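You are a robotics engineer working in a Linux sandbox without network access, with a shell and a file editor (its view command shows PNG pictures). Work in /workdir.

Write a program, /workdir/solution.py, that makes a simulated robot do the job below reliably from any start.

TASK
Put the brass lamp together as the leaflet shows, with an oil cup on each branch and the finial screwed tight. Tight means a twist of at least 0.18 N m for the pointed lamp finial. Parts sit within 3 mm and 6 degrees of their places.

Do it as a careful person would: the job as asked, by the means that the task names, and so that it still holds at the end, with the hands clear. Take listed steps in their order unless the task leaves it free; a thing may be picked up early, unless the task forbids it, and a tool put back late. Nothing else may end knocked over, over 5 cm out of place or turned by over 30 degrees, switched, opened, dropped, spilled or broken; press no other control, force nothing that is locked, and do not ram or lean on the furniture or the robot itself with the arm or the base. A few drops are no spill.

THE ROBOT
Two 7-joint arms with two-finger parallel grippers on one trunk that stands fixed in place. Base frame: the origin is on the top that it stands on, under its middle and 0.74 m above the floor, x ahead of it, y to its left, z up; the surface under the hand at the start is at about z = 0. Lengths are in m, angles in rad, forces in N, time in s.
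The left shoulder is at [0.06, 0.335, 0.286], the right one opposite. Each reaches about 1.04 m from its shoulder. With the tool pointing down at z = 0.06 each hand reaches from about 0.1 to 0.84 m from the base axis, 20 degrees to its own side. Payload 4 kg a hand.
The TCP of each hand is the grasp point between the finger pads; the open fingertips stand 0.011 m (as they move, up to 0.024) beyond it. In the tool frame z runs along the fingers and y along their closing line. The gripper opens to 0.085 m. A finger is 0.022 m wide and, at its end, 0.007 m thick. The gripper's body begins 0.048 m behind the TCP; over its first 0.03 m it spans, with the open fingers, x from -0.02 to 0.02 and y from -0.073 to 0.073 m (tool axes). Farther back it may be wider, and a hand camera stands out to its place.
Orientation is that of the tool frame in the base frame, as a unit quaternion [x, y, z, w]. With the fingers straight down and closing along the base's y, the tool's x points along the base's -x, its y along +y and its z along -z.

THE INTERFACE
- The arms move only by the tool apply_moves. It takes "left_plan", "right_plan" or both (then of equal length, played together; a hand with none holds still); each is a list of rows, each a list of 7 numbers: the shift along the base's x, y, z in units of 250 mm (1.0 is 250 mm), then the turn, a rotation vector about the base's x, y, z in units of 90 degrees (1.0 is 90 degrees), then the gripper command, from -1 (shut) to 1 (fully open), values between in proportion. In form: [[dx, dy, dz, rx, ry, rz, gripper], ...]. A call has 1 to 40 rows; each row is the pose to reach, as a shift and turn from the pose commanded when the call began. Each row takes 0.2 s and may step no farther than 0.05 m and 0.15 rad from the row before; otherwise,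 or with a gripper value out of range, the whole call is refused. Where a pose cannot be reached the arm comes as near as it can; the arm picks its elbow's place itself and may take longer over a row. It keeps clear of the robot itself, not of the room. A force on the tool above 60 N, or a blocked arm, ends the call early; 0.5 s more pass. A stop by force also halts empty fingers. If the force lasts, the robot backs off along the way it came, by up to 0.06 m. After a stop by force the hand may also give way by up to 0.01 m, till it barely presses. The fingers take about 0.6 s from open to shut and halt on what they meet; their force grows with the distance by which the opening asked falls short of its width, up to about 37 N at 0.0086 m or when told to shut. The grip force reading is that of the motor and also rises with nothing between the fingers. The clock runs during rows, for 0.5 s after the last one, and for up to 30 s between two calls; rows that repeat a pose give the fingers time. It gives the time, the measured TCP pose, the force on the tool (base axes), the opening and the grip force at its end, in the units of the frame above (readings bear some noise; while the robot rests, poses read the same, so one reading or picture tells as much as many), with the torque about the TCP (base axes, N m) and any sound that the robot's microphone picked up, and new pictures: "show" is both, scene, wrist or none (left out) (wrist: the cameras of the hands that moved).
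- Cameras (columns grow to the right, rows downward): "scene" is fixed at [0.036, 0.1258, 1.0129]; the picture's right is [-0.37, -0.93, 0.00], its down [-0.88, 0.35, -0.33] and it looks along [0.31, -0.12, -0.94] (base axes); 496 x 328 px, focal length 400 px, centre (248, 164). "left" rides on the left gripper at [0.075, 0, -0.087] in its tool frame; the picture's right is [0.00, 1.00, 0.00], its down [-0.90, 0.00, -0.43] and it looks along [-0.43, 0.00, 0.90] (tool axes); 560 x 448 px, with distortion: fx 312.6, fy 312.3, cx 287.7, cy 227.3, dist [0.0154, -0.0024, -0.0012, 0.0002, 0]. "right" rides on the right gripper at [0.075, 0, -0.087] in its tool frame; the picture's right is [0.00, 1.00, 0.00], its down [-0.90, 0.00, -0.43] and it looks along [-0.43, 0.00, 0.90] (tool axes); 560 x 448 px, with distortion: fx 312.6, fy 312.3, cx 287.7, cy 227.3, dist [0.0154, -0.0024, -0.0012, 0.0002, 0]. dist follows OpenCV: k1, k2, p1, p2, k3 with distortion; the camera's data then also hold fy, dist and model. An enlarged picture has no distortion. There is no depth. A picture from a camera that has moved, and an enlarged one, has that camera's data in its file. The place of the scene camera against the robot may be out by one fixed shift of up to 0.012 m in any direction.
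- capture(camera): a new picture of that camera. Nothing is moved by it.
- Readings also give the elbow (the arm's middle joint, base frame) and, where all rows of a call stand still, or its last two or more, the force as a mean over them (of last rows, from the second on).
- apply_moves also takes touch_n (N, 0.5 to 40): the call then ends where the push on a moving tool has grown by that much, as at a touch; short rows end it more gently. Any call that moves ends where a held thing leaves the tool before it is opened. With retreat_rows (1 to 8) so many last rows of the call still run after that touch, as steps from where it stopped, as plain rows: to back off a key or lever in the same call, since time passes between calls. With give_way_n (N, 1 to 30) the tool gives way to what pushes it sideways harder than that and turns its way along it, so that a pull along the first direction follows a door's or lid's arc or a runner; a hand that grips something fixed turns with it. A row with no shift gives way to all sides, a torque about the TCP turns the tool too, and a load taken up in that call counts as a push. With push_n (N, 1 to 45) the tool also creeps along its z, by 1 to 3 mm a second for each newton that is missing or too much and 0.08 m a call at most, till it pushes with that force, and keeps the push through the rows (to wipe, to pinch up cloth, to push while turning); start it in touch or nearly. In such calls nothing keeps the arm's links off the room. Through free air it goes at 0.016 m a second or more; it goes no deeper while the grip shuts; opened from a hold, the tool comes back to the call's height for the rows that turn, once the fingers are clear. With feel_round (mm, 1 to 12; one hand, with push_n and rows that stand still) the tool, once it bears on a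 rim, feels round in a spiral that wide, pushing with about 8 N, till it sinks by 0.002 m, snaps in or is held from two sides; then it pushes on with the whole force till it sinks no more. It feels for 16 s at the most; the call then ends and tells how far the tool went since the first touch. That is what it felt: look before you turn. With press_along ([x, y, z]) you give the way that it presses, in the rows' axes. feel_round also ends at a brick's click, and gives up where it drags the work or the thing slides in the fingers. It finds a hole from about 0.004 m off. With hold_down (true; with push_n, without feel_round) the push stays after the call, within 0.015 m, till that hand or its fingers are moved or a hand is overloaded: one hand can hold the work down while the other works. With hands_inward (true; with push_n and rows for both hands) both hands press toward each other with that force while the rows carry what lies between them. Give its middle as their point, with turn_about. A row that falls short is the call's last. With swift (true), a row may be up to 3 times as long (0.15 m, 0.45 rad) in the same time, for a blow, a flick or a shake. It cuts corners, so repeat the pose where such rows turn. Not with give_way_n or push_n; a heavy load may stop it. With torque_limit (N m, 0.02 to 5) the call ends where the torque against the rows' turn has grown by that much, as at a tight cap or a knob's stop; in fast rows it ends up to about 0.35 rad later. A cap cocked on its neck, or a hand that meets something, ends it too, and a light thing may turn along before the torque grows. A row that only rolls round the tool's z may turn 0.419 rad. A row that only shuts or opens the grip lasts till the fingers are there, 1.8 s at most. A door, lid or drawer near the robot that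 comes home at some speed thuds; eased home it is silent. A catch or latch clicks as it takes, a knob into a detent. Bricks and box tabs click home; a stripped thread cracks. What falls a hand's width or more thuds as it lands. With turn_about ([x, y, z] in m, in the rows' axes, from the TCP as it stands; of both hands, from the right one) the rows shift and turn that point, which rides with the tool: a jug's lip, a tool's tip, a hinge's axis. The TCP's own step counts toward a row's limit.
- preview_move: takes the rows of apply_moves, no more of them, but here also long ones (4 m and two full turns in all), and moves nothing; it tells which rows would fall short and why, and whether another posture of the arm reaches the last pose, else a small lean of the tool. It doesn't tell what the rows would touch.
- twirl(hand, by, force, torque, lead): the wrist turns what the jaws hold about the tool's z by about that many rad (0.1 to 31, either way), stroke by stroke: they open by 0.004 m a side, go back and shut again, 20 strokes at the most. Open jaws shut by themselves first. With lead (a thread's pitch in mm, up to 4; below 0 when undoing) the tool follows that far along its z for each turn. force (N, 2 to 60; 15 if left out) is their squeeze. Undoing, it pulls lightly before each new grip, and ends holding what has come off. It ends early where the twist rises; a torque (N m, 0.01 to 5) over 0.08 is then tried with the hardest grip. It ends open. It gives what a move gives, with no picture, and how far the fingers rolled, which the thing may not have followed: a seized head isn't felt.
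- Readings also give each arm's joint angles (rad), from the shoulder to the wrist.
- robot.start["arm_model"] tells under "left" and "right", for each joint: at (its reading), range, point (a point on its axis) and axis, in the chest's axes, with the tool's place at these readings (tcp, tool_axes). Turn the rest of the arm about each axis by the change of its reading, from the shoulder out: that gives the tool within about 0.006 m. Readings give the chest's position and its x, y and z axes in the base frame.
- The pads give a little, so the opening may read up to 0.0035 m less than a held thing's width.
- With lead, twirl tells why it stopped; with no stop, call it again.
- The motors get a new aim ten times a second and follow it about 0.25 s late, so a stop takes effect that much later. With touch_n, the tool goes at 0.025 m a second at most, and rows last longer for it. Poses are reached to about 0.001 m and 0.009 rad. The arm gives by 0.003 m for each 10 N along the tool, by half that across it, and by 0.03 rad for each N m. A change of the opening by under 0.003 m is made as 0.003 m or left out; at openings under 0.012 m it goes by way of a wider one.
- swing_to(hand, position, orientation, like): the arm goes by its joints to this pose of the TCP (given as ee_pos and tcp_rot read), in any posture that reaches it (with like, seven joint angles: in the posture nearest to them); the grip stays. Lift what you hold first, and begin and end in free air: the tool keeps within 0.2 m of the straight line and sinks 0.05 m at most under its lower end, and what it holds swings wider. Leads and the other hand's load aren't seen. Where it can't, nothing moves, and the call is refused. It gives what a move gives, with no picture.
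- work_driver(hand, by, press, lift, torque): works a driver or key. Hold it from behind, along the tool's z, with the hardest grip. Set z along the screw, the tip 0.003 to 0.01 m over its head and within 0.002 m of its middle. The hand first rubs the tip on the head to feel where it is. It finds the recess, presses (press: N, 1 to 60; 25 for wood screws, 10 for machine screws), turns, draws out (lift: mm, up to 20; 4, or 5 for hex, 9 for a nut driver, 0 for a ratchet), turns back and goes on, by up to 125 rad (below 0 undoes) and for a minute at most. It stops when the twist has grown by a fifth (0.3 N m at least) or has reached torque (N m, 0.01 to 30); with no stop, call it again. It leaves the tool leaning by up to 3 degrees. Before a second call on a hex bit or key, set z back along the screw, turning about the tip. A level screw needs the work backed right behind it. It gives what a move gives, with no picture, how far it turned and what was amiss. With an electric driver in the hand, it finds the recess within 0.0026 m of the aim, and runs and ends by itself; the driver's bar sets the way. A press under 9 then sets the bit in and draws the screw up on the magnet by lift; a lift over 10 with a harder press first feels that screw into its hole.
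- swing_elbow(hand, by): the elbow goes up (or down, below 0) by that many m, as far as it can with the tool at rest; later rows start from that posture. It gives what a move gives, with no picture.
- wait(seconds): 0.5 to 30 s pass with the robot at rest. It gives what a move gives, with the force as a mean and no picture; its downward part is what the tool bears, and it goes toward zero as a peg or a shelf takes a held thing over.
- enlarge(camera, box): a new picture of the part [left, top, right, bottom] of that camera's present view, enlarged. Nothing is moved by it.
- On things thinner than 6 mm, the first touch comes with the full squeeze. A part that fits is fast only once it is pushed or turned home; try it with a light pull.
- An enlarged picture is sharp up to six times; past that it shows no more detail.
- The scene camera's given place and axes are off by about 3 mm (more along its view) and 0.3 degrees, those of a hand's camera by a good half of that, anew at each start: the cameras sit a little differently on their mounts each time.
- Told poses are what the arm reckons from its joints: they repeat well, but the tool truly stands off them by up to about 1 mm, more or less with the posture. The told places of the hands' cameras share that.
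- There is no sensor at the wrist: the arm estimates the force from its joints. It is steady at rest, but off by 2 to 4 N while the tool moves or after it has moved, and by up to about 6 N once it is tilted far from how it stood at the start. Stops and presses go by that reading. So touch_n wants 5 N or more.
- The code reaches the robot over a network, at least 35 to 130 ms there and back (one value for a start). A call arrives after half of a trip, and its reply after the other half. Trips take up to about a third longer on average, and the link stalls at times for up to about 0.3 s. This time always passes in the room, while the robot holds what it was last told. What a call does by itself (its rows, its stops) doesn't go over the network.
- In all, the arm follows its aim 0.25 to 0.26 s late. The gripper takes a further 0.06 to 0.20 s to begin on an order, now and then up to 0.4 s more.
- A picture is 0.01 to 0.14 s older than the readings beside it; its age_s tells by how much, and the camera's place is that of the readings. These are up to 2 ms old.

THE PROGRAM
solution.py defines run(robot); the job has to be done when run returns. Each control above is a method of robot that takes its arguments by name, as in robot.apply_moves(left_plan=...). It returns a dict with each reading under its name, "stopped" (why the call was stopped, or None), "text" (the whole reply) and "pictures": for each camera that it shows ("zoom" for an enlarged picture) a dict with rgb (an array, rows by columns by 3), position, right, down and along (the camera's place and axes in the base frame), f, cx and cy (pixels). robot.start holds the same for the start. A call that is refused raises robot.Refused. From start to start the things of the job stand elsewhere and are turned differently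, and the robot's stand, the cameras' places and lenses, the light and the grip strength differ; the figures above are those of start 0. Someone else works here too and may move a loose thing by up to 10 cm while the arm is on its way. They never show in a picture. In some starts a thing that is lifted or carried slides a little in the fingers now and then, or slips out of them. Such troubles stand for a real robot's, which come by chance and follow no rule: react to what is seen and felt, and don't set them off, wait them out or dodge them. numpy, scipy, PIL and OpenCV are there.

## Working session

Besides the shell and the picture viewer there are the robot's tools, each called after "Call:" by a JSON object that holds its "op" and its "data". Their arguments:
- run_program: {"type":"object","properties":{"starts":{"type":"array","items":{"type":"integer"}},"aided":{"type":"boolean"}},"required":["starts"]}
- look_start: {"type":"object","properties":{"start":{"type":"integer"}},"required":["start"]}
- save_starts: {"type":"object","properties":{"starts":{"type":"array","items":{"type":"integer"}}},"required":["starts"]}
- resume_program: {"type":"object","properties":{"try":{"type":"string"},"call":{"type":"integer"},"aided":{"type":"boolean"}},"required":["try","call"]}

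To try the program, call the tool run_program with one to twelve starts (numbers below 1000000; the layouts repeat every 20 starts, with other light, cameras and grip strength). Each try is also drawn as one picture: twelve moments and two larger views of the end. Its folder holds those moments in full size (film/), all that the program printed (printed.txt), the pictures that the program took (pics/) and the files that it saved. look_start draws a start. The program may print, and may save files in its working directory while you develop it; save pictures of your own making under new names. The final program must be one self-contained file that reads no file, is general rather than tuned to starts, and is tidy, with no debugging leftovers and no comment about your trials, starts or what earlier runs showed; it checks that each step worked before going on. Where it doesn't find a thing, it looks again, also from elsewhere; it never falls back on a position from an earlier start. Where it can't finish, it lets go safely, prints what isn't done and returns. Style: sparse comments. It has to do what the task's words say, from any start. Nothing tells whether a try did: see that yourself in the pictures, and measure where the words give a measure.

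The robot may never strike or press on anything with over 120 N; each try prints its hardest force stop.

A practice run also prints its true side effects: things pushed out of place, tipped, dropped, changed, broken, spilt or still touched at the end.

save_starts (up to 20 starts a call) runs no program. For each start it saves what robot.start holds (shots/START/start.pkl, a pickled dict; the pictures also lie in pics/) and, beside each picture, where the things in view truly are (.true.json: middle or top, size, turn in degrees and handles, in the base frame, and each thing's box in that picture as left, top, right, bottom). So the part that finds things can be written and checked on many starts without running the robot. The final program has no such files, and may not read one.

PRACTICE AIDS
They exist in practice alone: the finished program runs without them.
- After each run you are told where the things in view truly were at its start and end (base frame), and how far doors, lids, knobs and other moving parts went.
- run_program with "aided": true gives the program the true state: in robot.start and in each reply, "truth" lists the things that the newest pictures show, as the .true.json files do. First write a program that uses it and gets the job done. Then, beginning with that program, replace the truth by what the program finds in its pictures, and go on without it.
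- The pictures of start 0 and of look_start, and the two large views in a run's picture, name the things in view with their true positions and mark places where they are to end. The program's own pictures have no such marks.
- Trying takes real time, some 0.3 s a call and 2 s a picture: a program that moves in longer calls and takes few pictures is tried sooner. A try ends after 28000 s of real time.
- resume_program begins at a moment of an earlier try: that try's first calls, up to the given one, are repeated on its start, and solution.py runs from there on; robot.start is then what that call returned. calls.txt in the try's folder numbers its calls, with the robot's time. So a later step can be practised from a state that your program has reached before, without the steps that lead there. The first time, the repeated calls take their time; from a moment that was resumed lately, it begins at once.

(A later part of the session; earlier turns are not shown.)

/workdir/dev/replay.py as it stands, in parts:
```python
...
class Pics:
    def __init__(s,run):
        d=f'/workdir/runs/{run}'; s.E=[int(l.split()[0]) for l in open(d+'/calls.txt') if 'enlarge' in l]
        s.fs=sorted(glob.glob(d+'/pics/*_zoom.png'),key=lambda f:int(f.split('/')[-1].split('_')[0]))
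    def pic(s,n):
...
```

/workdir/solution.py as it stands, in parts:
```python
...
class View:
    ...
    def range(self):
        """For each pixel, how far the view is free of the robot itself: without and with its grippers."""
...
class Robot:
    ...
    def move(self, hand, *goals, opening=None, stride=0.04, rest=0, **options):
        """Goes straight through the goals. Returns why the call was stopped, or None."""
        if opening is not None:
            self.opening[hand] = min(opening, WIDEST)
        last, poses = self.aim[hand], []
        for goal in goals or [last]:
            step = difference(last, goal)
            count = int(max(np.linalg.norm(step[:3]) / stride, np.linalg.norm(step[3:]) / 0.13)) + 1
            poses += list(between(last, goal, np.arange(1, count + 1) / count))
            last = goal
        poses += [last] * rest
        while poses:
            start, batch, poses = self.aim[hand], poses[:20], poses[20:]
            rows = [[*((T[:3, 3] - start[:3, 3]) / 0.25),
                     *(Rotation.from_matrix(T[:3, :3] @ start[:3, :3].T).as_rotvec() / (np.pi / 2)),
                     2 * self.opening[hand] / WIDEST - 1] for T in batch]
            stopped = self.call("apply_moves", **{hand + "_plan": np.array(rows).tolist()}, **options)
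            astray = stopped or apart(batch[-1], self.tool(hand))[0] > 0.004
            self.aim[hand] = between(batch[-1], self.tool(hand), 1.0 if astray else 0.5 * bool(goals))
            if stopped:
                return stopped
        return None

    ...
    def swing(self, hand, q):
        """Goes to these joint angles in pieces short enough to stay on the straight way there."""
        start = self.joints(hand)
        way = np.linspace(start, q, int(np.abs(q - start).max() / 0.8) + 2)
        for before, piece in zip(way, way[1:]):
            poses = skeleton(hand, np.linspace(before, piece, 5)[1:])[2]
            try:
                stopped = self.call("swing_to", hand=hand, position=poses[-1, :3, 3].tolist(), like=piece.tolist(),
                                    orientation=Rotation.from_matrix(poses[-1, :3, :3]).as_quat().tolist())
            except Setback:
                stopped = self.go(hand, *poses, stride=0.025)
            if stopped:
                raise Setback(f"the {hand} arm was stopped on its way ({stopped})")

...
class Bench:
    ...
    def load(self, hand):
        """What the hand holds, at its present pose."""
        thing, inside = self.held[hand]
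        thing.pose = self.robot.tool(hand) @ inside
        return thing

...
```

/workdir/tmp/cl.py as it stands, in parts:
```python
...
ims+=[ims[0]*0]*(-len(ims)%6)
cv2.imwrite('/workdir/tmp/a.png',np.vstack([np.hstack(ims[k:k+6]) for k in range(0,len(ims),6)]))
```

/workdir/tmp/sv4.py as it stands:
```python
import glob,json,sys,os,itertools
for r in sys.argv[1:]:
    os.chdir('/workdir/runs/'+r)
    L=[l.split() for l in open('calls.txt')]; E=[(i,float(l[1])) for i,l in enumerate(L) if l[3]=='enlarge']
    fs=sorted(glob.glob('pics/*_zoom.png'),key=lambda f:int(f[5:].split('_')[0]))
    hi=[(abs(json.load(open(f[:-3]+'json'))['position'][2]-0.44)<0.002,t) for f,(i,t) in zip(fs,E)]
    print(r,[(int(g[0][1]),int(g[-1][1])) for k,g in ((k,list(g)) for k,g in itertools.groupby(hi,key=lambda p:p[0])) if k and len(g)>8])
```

Call:
{"op": "run_program", "data": {"starts": [88,60,61,62,63,64,65,66]}}

```text
start 88: the program ran to its end; ended at 2107 s after 1478 calls; force stops 0; side effects: none; picture: runs/030_start88/film.png
truly, at the start (base frame, m): lamp foot middle [0.374, 0.072, 0.097], turned 102.0 degrees; thick lamp stem middle [0.28, -0.139, 0.032], turned -84.0 degrees; five-slot lamp hub middle [0.236, -0.214, 0.014], turned -102.0 degrees; slim lamp stem middle [0.362, -0.126, 0.029], turned 139.0 degrees; wide oil bowl middle [0.248, -0.312, 0.014], turned -90.0 degrees; lamp branch middle [0.193, 0.197, 0.009], turned -39.0 degrees; small oil cup middle [0.361, -0.187, 0.018], turned 81.0 degrees; lamp branch middle [0.409, 0.47, 0.009], turned 135.0 degrees; small oil cup middle [0.129, -0.182, 0.014], turned -59.0 degrees; lamp branch middle [0.207, 0.352, 0.018], turned 176.0 degrees; small oil cup middle [0.333, -0.332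, 0.018], turned -90.0 degrees; lamp branch middle [0.302, 0.285, 0.035], turned 179.0 degrees; small oil cup middle [0.433, -0.232, 0.018], turned 57.0 degrees; lamp branch middle [0.216, 0.428, 0.027], turned 117.0 degrees; small oil cup middle [0.393, -0.31, 0.018], turned 179.0 degrees; pointed lamp finial middle [0.425, -0.149, 0.019], turned -62.0 degrees
truly, at the end (base frame, m): lamp foot middle [0.374, 0.072, 0.097], turned 102.0 degrees; thick lamp stem middle [0.374, 0.073, 0.064], turned -84.0 degrees; five-slot lamp hub middle [0.373, 0.072, 0.102], turned -127.0 degrees; slim lamp stem middle [0.374, 0.073, 0.137], turned -177.0 degrees; wide oil bowl middle [0.373, 0.072, 0.172], turned -121.0 degrees; lamp branch middle [0.328, 0.04, 0.113], turned -145.0 degrees; small oil cup middle [0.401, 0.154, 0.136], turned 105.0 degrees; lamp branch middle [0.429, 0.072, 0.113], turned -1.0 degrees; small oil cup middle [0.304, 0.124, 0.136], turned -66.0 degrees; lamp branch middle [0.39, 0.019, 0.113], turned -73.0 degrees; small oil cup middle [0.399, -0.01, 0.136], turned -147.0 degrees; lamp branch middle [0.329, 0.106, 0.113], turned 143.0 degrees; small oil cup middle [0.459, 0.072, 0.136], turned 56.0 degrees; lamp branch middle [0.391, 0.125, 0.113], turned 71.0 degrees; small oil cup middle [0.303, 0.023, 0.136], turned -113.0 degrees; pointed lamp finial middle [0.374, 0.072, 0.209], turned 50.0 degrees
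Setback: the branch has slipped out of the left hand.
Setback: the branch cannot be fitted with this grip.
Setback: the right hand fell short of its goal (the held thing left the tool).
Setback: the cup has slipped out of the right hand.
Setback: the left hand fell short of its goal (the held thing left the tool).
Setback: the cup has slipped out of the left hand.
The lamp is together and the finial is tight.

start 60: the program ran to its end; ended at 1394 s after 1029 calls; force stops 0; side effects: none; picture: runs/030_start60/film.png
truly, at the start (base frame, m): lamp foot middle [0.292, 0.084, 0.097], turned 23.0 degrees; thick lamp stem middle [0.234, -0.11, 0.032], turned 169.0 degrees; five-slot lamp hub middle [0.146, -0.201, 0.01], turned 13.0 degrees; slim lamp stem middle [0.346, -0.261, 0.029], turned 150.0 degrees; wide oil bowl middle [0.248, -0.312, 0.014], turned -90.0 degrees; lamp branch middle [0.258, 0.422, 0.021], turned 177.0 degrees; small oil cup middle [0.354, -0.179, 0.018], turned 85.0 degrees; lamp branch middle [0.404, 0.369, 0.026], turned 6.0 degrees; small oil cup middle [0.283, -0.196, 0.018], turned 101.0 degrees; lamp branch middle [0.293, 0.329, 0.013], turned 76.0 degrees; small oil cup middle [0.333, -0.332, 0.018], turned -90.0 degrees; lamp branch middle [0.208, 0.293, 0.019], turned 8.0 degrees; small oil cup middle [0.391, -0.059, 0.014], turned 98.0 degrees; lamp branch middle [0.409, 0.269, 0.014], turned 143.0 degrees; small oil cup middle [0.418, -0.302, 0.018], turned -90.0 degrees; pointed lamp finial middle [0.441, -0.215, 0.019], turned -106.0 degrees
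truly, at the end (base frame, m): lamp foot middle [0.292, 0.084, 0.097], turned 23.0 degrees; five-slot lamp hub middle [0.293, 0.084, 0.102], turned 7.0 degrees; wide oil bowl middle [0.293, 0.084, 0.172], turned -105.0 degrees; lamp branch middle [0.255, 0.125, 0.113], turned 133.0 degrees; small oil cup middle [0.334, 0.159, 0.136], turned 152.0 degrees; lamp branch middle [0.32, 0.133, 0.113], turned 61.0 degrees; small oil cup middle [0.234, 0.147, 0.136], turned 99.0 degrees; lamp branch middle [0.242, 0.06, 0.113], turned -155.0 degrees; small oil cup middle [0.215, 0.047, 0.136], turned -95.0 degrees; lamp branch middle [0.347, 0.074, 0.113], turned -11.0 degrees; small oil cup middle [0.303, -0.002, 0.136], turned 108.0 degrees; lamp branch middle [0.299, 0.029, 0.113], turned -83.0 degrees; small oil cup middle [0.377, 0.068, 0.136], turned -40.0 degrees; pointed lamp finial middle [0.292, 0.084, 0.209], turned -81.0 degrees
Setback: the branch cannot be fitted with this grip.
The lamp is together and the finial is tight.

start 61: the program ran to its end; ended at 1222 s after 997 calls; force stops 0; side effects: none; picture: runs/030_start61/film.png
truly, at the start (base frame, m): lamp foot middle [0.368, -0.052, 0.097], turned 77.0 degrees; thick lamp stem middle [0.274, -0.242, 0.032], turned -15.0 degrees; five-slot lamp hub middle [0.248, -0.312, 0.014], turned -90.0 degrees; slim lamp stem middle [0.125, -0.235, 0.025], turned 21.0 degrees; wide oil bowl middle [0.238, -0.403, 0.014], turned -4.0 degrees; lamp branch middle [0.27, 0.358, 0.018], turned 93.0 degrees; small oil cup middle [0.148, -0.326, 0.014], turned 140.0 degrees; lamp branch middle [0.21, 0.239, 0.019], turned 35.0 degrees; small oil cup middle [0.35, -0.331, 0.018], turned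 -32.0 degrees; lamp branch middle [0.333, 0.358, 0.016], turned -132.0 degrees; small oil cup middle [0.333, -0.432, 0.018], turned -90.0 degrees; lamp branch middle [0.289, 0.123, 0.021], turned -144.0 degrees; small oil cup middle [0.418, -0.312, 0.018], turned -90.0 degrees; lamp branch middle [0.39, 0.258, 0.021], turned 86.0 degrees; small oil cup middle [0.438, -0.238, 0.018], turned -138.0 degrees; pointed lamp finial middle [0.242, -0.161, 0.014], turned 121.0 degrees
truly, at the end (base frame, m): lamp foot middle [0.368, -0.052, 0.097], turned 77.0 degrees; five-slot lamp hub middle [0.368, -0.052, 0.102], turned -107.0 degrees; wide oil bowl middle [0.368, -0.052, 0.172], turned -11.0 degrees; lamp branch middle [0.421, -0.034, 0.113], turned 19.0 degrees; small oil cup middle [0.367, 0.034, 0.136], turned 136.0 degrees; lamp branch middle [0.402, -0.096, 0.113], turned -53.0 degrees; small oil cup middle [0.449, -0.025, 0.136], turned -59.0 degrees; lamp branch middle [0.336, -0.097, 0.113], turned -125.0 degrees; small oil cup middle [0.286, -0.026, 0.136], turned -92.0 degrees; lamp branch middle [0.315, -0.035, 0.113], turned 163.0 degrees; small oil cup middle [0.25, 0.067, 0.014], turned -73.0 degrees; lamp branch middle [0.367, 0.004, 0.113], turned 91.0 degrees; small oil cup middle [0.42, -0.121, 0.136], turned -128.0 degrees; pointed lamp finial middle [0.343, -0.256, 0.031], turned 22.0 degrees; yellow t-shirt middle [0.204, 0.717, 0.028], its own corners (two of the hem, then the upper outer ends) [[0.181, 0.666, 0.001], [0.126, 0.768, 0.002], [0.122, 0.761, 0.002], [0.251, 0.693, 0.001]], the middle of its top edge [0.262, 0.765, 0.005], 19% lying open
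Setback: the fingers missed the branch.
Setback: the part has slid in the fingers.
Setback: the lamp is not where it was.
Stopped: can't multiply sequence by non-int of type 'numpy.bool'.
Not done: cup not fitted, finial not fitted, finial not tight.

start 62: the program ran to its end; ended at 1446 s after 1043 calls; force stops 0; side effects: none; picture: runs/030_start62/film.png
truly, at the start (base frame, m): lamp foot middle [0.309, 0.081, 0.097], turned -98.0 degrees; thick lamp stem middle [0.272, -0.201, 0.032], turned -61.0 degrees; five-slot lamp hub middle [0.198, -0.162, 0.014], turned -90.0 degrees; slim lamp stem middle [0.055, -0.13, 0.025], turned 94.0 degrees; wide oil bowl middle [0.198, -0.262, 0.014], turned -90.0 degrees; lamp branch middle [0.346, 0.471, 0.021], turned -65.0 degrees; small oil cup middle [0.283, -0.103, 0.018], turned -113.0 degrees; lamp branch middle [0.164, 0.472, 0.017], turned -98.0 degrees; small oil cup middle [0.055, -0.206, 0.014], turned -82.0 degrees; lamp branch middle [0.315, 0.353, 0.027], turned -6.0 degrees; small oil cup middle [0.283, -0.282, 0.018], turned -90.0 degrees; lamp branch middle [0.179, 0.324, 0.021], turned 84.0 degrees; small oil cup middle [0.392, -0.15, 0.018], turned -147.0 degrees; lamp branch middle [0.395, 0.238, 0.009], turned 100.0 degrees; small oil cup middle [0.343, -0.239, 0.018], turned 9.0 degrees; pointed lamp finial middle [0.368, -0.072, 0.031], turned -90.0 degrees
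truly, at the end (base frame, m): lamp foot middle [0.309, 0.081, 0.097], turned -98.0 degrees; five-slot lamp hub middle [0.308, 0.082, 0.102], turned -113.0 degrees; wide oil bowl middle [0.309, 0.082, 0.172], turned -63.0 degrees; lamp branch middle [0.313, 0.137, 0.113], turned 85.0 degrees; small oil cup middle [0.251, 0.017, 0.136], turned -108.0 degrees; lamp branch middle [0.362, 0.094, 0.113], turned 13.0 degrees; small oil cup middle [0.316, 0.168, 0.136], turned -99.0 degrees; lamp branch middle [0.336, 0.034, 0.113], turned -59.0 degrees; small oil cup middle [0.228, 0.115, 0.136], turned -84.0 degrees; lamp branch middle [0.271, 0.04, 0.113], turned -131.0 degrees; small oil cup middle [0.352, 0.008, 0.136], turned -115.0 degrees; lamp branch middle [0.256, 0.104, 0.113], turned 157.0 degrees; small oil cup middle [0.391, 0.101, 0.136], turned 9.0 degrees; pointed lamp finial middle [0.309, 0.081, 0.209], turned -102.0 degrees; yellow t-shirt middle [0.154, 0.867, 0.028], its own corners (two of the hem, then the upper outer ends) [[0.131, 0.816, 0.001], [0.076, 0.918, 0.002], [0.072, 0.911, 0.002], [0.201, 0.843, 0.001]], the middle of its top edge [0.212, 0.915, 0.005], 19% lying open
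Setback: the branch cannot be fitted with this grip.
The lamp is together and the finial is tight.

start 63: the program ran to its end; ended at 1570 s after 1080 calls; force stops 0; side effects: none; picture: runs/030_start63/film.png
truly, at the start (base frame, m): lamp foot middle [0.381, 0.025, 0.097], turned -178.0 degrees; thick lamp stem middle [0.183, -0.114, 0.028], turned 75.0 degrees; five-slot lamp hub middle [0.14, -0.247, 0.01], turned 1.0 degrees; slim lamp stem middle [0.13, -0.176, 0.025], turned 168.0 degrees; wide oil bowl middle [0.248, -0.312, 0.014], turned -90.0 degrees; lamp branch middle [0.411, 0.444, 0.019], turned -121.0 degrees; small oil cup middle [0.333, -0.192, 0.018], turned -90.0 degrees; lamp branch middle [0.255, 0.364, 0.013], turned -162.0 degrees; small oil cup middle [0.265, -0.119, 0.018], turned -73.0 degrees; lamp branch middle [0.307, 0.339, 0.035], turned 175.0 degrees; small oil cup middle [0.333, -0.332, 0.018], turned -90.0 degrees; lamp branch middle [0.291, 0.207, 0.018], turned -83.0 degrees; small oil cup middle [0.395, -0.207, 0.018], turned -75.0 degrees; lamp branch middle [0.4, 0.261, 0.014], turned -151.0 degrees; small oil cup middle [0.406, -0.325, 0.018], turned -172.0 degrees; pointed lamp finial middle [0.418, -0.122, 0.031], turned -90.0 degrees
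truly, at the end (base frame, m): lamp foot middle [0.381, 0.025, 0.097], turned -178.0 degrees; thick lamp stem middle [0.381, 0.024, 0.064], turned 107.0 degrees; five-slot lamp hub middle [0.381, 0.024, 0.102], turned 34.0 degrees; slim lamp stem middle [0.381, 0.024, 0.137], turned -131.0 degrees; wide oil bowl middle [0.381, 0.024, 0.172], turned -89.0 degrees; lamp branch middle [0.346, -0.02, 0.113], turned -128.0 degrees; small oil cup middle [0.464, 0.048, 0.136], turned -73.0 degrees; lamp branch middle [0.412, -0.022, 0.113], turned -56.0 degrees; small oil cup middle [0.383, 0.11, 0.136], turned -70.0 degrees; lamp branch middle [0.434, 0.04, 0.113], turned 16.0 degrees; small oil cup middle [0.299, 0.054, 0.136], turned -109.0 degrees; lamp branch middle [0.382, 0.08, 0.113], turned 88.0 degrees; small oil cup middle [0.327, -0.044, 0.136], turned -72.0 degrees; lamp branch middle [0.328, 0.043, 0.113], turned 160.0 degrees; small oil cup middle [0.429, -0.047, 0.136], turned -165.0 degrees; pointed lamp finial middle [0.381, 0.025, 0.209], turned -62.0 degrees
Setback: the fingers missed the cup.
Setback: no finial is to be seen.
The lamp is together and the finial is tight.

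start 64: the program ran to its end; ended at 1256 s after 907 calls; force stops 0; side effects: none; picture: runs/030_start64/film.png
truly, at the start (base frame, m): lamp foot middle [0.272, -0.129, 0.097], turned -99.0 degrees; thick lamp stem middle [0.232, -0.329, 0.032], turned 25.0 degrees; five-slot lamp hub middle [0.248, -0.412, 0.014], turned -90.0 degrees; slim lamp stem middle [0.354, -0.343, 0.029], turned -179.0 degrees; wide oil bowl middle [0.248, -0.512, 0.014], turned -90.0 degrees; lamp branch middle [0.423, 0.056, 0.026], turned -110.0 degrees; small oil cup middle [0.316, -0.454, 0.018], turned 12.0 degrees; lamp branch middle [0.253, 0.191, 0.021], turned -36.0 degrees; lamp branch middle [0.353, 0.285, 0.009], turned -169.0 degrees; small oil cup middle [0.333, -0.532, 0.018], turned -90.0 degrees; lamp branch middle [0.307, 0.078, 0.035], turned -180.0 degrees; small oil cup middle [0.418, -0.412, 0.018], turned -90.0 degrees; lamp branch middle [0.199, 0.011, 0.009], turned 102.0 degrees; small oil cup middle [0.397, -0.474, 0.018], turned -122.0 degrees; pointed lamp finial middle [0.326, -0.231, 0.014], turned 83.0 degrees; brass parts tray middle [0.333, -0.422, 0.007], turned -90.0 degrees
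truly, at the end (base frame, m): lamp foot middle [0.272, -0.129, 0.097], turned -99.0 degrees; thick lamp stem middle [0.272, -0.129, 0.064], turned 24.0 degrees; five-slot lamp hub middle [0.271, -0.128, 0.102], turned -97.0 degrees; slim lamp stem middle [0.272, -0.129, 0.137], turned 178.0 degrees; wide oil bowl middle [0.272, -0.129, 0.172], turned -92.0 degrees; lamp branch middle [0.312, -0.167, 0.113], turned -43.0 degrees; small oil cup middle [0.235, -0.206, 0.136], turned 2.0 degrees; lamp branch middle [0.261, -0.074, 0.113], turned 101.0 degrees; small oil cup middle [0.186, -0.118, 0.136], turned 42.0 degrees; lamp branch middle [0.32, -0.101, 0.113], turned 29.0 degrees; small oil cup middle [0.255, -0.044, 0.136], turned -19.0 degrees; lamp branch middle [0.216, -0.122, 0.113], turned 173.0 degrees; small oil cup middle [0.334, -0.187, 0.136], turned -89.0 degrees; lamp branch middle [0.248, -0.179, 0.113], turned -115.0 degrees; small oil cup middle [0.347, -0.087, 0.136], turned -124.0 degrees; pointed lamp finial middle [0.272, -0.129, 0.209], turned 11.0 degrees
The lamp is together and the finial is tight.

start 65: the program ran to its end; ended at 2088 s after 1530 calls; force stops 0; side effects: none; picture: runs/030_start65/film.png
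truly, at the start (base frame, m): lamp foot middle [0.346, 0.052, 0.097], turned -5.0 degrees; thick lamp stem middle [0.107, -0.141, 0.028], turned 108.0 degrees; five-slot lamp hub middle [0.26, -0.211, 0.014], turned 170.0 degrees; slim lamp stem middle [0.118, -0.24, 0.025], turned -53.0 degrees; wide oil bowl middle [0.264, -0.316, 0.014], turned 11.0 degrees; lamp branch middle [0.218, 0.349, 0.025], turned -70.0 degrees; small oil cup middle [0.333, -0.192, 0.018], turned -90.0 degrees; lamp branch middle [0.204, 0.23, 0.012], turned 137.0 degrees; small oil cup middle [0.353, -0.279, 0.018], turned 89.0 degrees; lamp branch middle [0.294, 0.457, 0.018], turned 99.0 degrees; small oil cup middle [0.333, -0.332, 0.018], turned -90.0 degrees; lamp branch middle [0.3, 0.233, 0.013], turned -72.0 degrees; small oil cup middle [0.307, -0.101, 0.018], turned -111.0 degrees; lamp branch middle [0.413, 0.287, 0.018], turned 11.0 degrees; small oil cup middle [0.427, -0.062, 0.014], turned 23.0 degrees; pointed lamp finial middle [0.425, -0.268, 0.019], turned 92.0 degrees
truly, at the end (base frame, m): lamp foot middle [0.346, 0.052, 0.097], turned -5.0 degrees; thick lamp stem middle [0.345, 0.051, 0.064], turned 137.0 degrees; five-slot lamp hub middle [0.346, 0.051, 0.102], turned 103.0 degrees; wide oil bowl middle [0.345, 0.051, 0.172], turned -7.0 degrees; lamp branch middle [0.295, 0.073, 0.113], turned 157.0 degrees; small oil cup middle [0.289, -0.014, 0.136], turned -71.0 degrees; lamp branch middle [0.351, 0.107, 0.113], turned 85.0 degrees; small oil cup middle [0.354, 0.136, 0.136], turned -10.0 degrees; lamp branch middle [0.309, 0.009, 0.113], turned -131.0 degrees; small oil cup middle [0.267, 0.085, 0.136], turned -65.0 degrees; lamp branch middle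 [0.374, 0.003, 0.113], turned -59.0 degrees; small oil cup middle [0.43, 0.07, 0.136], turned -130.0 degrees; lamp branch middle [0.4, 0.063, 0.113], turned 13.0 degrees; small oil cup middle [0.389, -0.023, 0.136], turned 23.0 degrees; pointed lamp finial middle [0.346, 0.052, 0.209], turned -107.0 degrees; yellow t-shirt middle [0.204, 0.817, 0.028], its own corners (two of the hem, then the upper outer ends) [[0.181, 0.766, 0.001], [0.126, 0.868, 0.002], [0.122, 0.861, 0.002], [0.251, 0.793, 0.001]], the middle of its top edge [0.262, 0.865, 0.005], 19% lying open
Setback: the left hand fell short of its goal (the held thing left the tool).
Setback: the hub has slipped out of the left hand.
Setback: the right hand fell short of its goal (the held thing left the tool).
Setback: the hub has slipped out of the right hand.
Setback: the hub has slid in the fingers.
Setback: the left hand fell short of its goal (the held thing left the tool).
Setback: the branch has slipped out of the left hand.
Setback: the right arm was stopped on its way (the held thing left the tool).
Setback: the cup has slipped out of the right hand.
The lamp is together and the finial is tight.

start 66: the program ran to its end; ended at 2148 s after 1474 calls; force stops 0; side effects: none; picture: runs/030_start66/film.png
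truly, at the start (base frame, m): lamp foot middle [0.345, -0.028, 0.097], turned 77.0 degrees; thick lamp stem middle [0.146, -0.333, 0.028], turned 105.0 degrees; five-slot lamp hub middle [0.111, -0.215, 0.01], turned 109.0 degrees; slim lamp stem middle [0.368, -0.217, 0.029], turned 141.0 degrees; wide oil bowl middle [0.248, -0.412, 0.014], turned -90.0 degrees; lamp branch middle [0.423, 0.182, 0.016], turned -91.0 degrees; small oil cup middle [0.257, -0.309, 0.018], turned 5.0 degrees; lamp branch middle [0.371, 0.363, 0.027], turned 103.0 degrees; small oil cup middle [0.34, -0.335, 0.018], turned -11.0 degrees; lamp branch middle [0.225, 0.253, 0.018], turned 146.0 degrees; small oil cup middle [0.333, -0.432, 0.018], turned -90.0 degrees; lamp branch middle [0.216, 0.203, 0.019], turned 4.0 degrees; small oil cup middle [0.409, -0.268, 0.018], turned -5.0 degrees; lamp branch middle [0.394, 0.268, 0.017], turned 28.0 degrees; small oil cup middle [0.428, -0.414, 0.018], turned -73.0 degrees; pointed lamp finial middle [0.205, -0.157, 0.015], turned 105.0 degrees
truly, at the end (base frame, m): lamp foot middle [0.345, -0.028, 0.097], turned 77.0 degrees; thick lamp stem middle [0.345, -0.029, 0.064], turned 139.0 degrees; five-slot lamp hub middle [0.344, -0.028, 0.102], turned 120.0 degrees; slim lamp stem middle [0.345, -0.028, 0.137], turned 127.0 degrees; wide oil bowl middle [0.345, -0.028, 0.172], turned -89.0 degrees; lamp branch middle [0.392, 0.0, 0.113], turned 30.0 degrees; small oil cup middle [0.419, 0.015, 0.136], turned -75.0 degrees; lamp branch middle [0.332, 0.026, 0.113], turned 102.0 degrees; small oil cup middle [0.31, -0.107, 0.136], turned -4.0 degrees; lamp branch middle [0.289, -0.023, 0.113], turned 174.0 degrees; small oil cup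 middle [0.326, 0.056, 0.136], turned 13.0 degrees; lamp branch middle [0.386, -0.065, 0.113], turned -42.0 degrees; small oil cup middle [0.259, -0.02, 0.136], turned -35.0 degrees; lamp branch middle [0.322, -0.079, 0.113], turned -114.0 degrees; small oil cup middle [0.409, -0.085, 0.136], turned -32.0 degrees; pointed lamp finial middle [0.345, -0.028, 0.209], turned 116.0 degrees
Setback: the part has slid in the fingers.
Setback: the fingers missed the branch.
Setback: the right hand fell short of its goal (the held thing left the tool).
Setback: the branch has slipped out of the right hand.
Setback: the right hand fell short of its goal (the held thing left the tool).
Setback: the cup has slipped out of the right hand.
Setback: the right hand fell short of its goal (the held thing left the tool).
Setback: the cup has slipped out of the right hand.
The lamp is together and the finial is tight.
```

```bash
cd /workdir && cat > tmp/pp.py <<'E'
"""pp.py run_startN n0 n1 [maxpics] [width]: calls and pictures"""
import json,glob,numpy as np,cv2,sys
d='/workdir/runs/'+sys.argv[1]; a,b=int(sys.argv[2]),int(sys.argv[3]); M=int(sys.argv[4]) if len(sys.argv)>4 else 24; W=int(sys.argv[5]) if len(sys.argv)>5 else 260
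L=[l.split() for l in open(d+'/calls.txt')]
E=[int(l[0]) for l in L if l[-1]=='enlarge']; T={int(l[0]):l[1] for l in L}
fs=sorted(glob.glob(d+'/pics/*_zoom.png'),key=lambda f:int(f.split('/')[-1].split('_')[0]))
P=dict(zip(E,fs)); ims=[]
print(''.join({'enlarge':f'[{l[0]}]','apply_moves':'a','swing_to':'S','twirl':'T'}[l[-1]] for l in L if a<=int(l[0])<=b))
for n in [n for n in E if a<=n<=b][:M]:
    j=json.load(open(P[n][:-3]+'json'))
    im=cv2.resize(cv2.imread(P[n]),(W,W*4//5),interpolation=cv2.INTER_AREA); cv2.putText(im,f'{n} {float(T[n]):.0f}s',(4,14),0,.45,(0,255,0),1)
    cv2.putText(im,' '.join(f'{v:.2f}' for v in j['position']),(4,W*4//5-5),0,.4,(0,255,255),1); ims.append(im)
c=max(1,1560//W); ims+=[ims[0]*0]*(-len(ims)%c)
cv2.imwrite('/workdir/tmp/a.png',np.vstack([np.hstack(ims[i:i+c]) for i in range(0,len(ims),c)]))
E
python tmp/sv4.py 030_start61; python tmp/pp.py 030_start61 835 945 30; grep -n '\] \* (\|" \* \|\] \* [a-z]' solution.py
```

```text
030_start61 [(21, 130), (513, 632), (1136, 1213)]
[835]aaaaaaaa[844]Saa[848][849]a[851][852]a[854]a[856][857]aa[860]aaaa[865][866]a[868][869]SSaSSSSa[878]a[880]aaaaaaaa[889]SSSa[894][895]Sa[898]aSSSa[904]a[906]aaaaaaaaSS[917]SSaa[922][923]a[925][926]SSa[930]aaaaaaSSSSa[942]Sa[945]
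109:    a = (np.arange(count - 1)[:, None] * n + np.arange(n)).ravel()
172:        bend = (self.normals[sides[:, 0]] * self.normals[sides[:, 1]]).sum(1)
354:            share = e[..., 0] * g[..., 1] - e[..., 1] * g[..., 0]
372:        local = ends[i, 0] * part + ends[i, 1] * (1 - part)
385:        grid = at[:, None] + offsets[:, None] * normal[:, None]
477:            far = values[..., 0] * depth / view.f
607:        points, faces = loft([np.c_[line[:, 0] * size, np.full(len(line), y), line[:, 1] * size]
701:        poses += [last] * rest
717:            raise Setback(f"the {hand} hand fell short of its goal" + f" ({stopped})" * bool(stopped))
911:    for centre in centres + [before[:3, 3]] * (len(parts) > 1):
1072:    side = side * np.where(side[..., 1:2] * tools[..., 1:2, 3] > 0, -1, 1)
1263:        thing.pose = seat @ shift(*play[:3, 3] * keep) @ spin(Z, heading(play))
1265:        self.lamp += [thing] * (thing not in self.lamp)
1319:        plan = space.choose(tools[:, None], costs, [[self.robot.gap(hand)]] * len(tools), self.robot.joints(hand))
1420:                self.loose += [thing] * (score > 0.55)
1466:                            [openings(width)] * len(poses), near, 8, lambda i: carry(poses[i], SHAPES[name].cloud))
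1577:                            [openings(self.robot.gap(hand))] * len(poses), self.robot.joints(hand))
1918:    undone = [f"{name} not fitted" for name in job.missing()] + ["finial not tight"] * (not job.tight)
```

```bash
cd /workdir; ls; ls src; wc -l src/*.py; md5sum solution.py; cat build.sh; cat dev/ed.py
```

```text
build.sh
dev
pics
runs
shots
solution.py
src
src_021
src_022
src_023
src_024
src_025
src_025b
src_026
src_029
src_030
src_old1
start0
tmp
a_geom.py
b_parts.py
c_vision.py
d_arm.py
e_scene.py
f_plan.py
g_bench.py
h_job.py
  218 src/a_geom.py
   59 src/b_parts.py
  232 src/c_vision.py
  275 src/d_arm.py
  206 src/e_scene.py
  220 src/f_plan.py
  233 src/g_bench.py
  509 src/h_job.py
 1952 total
0867da4a12f0883e84a176eed5bf69ef  solution.py
#!/bin/sh
cd /workdir; cat src/*.py > dev/core.py
def sub(f,a,b,n=1):
    f='/workdir/src/'+f+'.py'; s=open(f).read(); assert s.count(a)>=1,(f,a); assert n==0 or s.count(a)==n,(f,a,s.count(a)); open(f,'w').write(s.replace(a,b))
def span(f,a,b,new):
    f='/workdir/src/'+f+'.py'; s=open(f).read(); i=s.index(a); j=s.index(b,i) if b else len(s); open(f,'w').write(s[:i]+new+s[j:])
```

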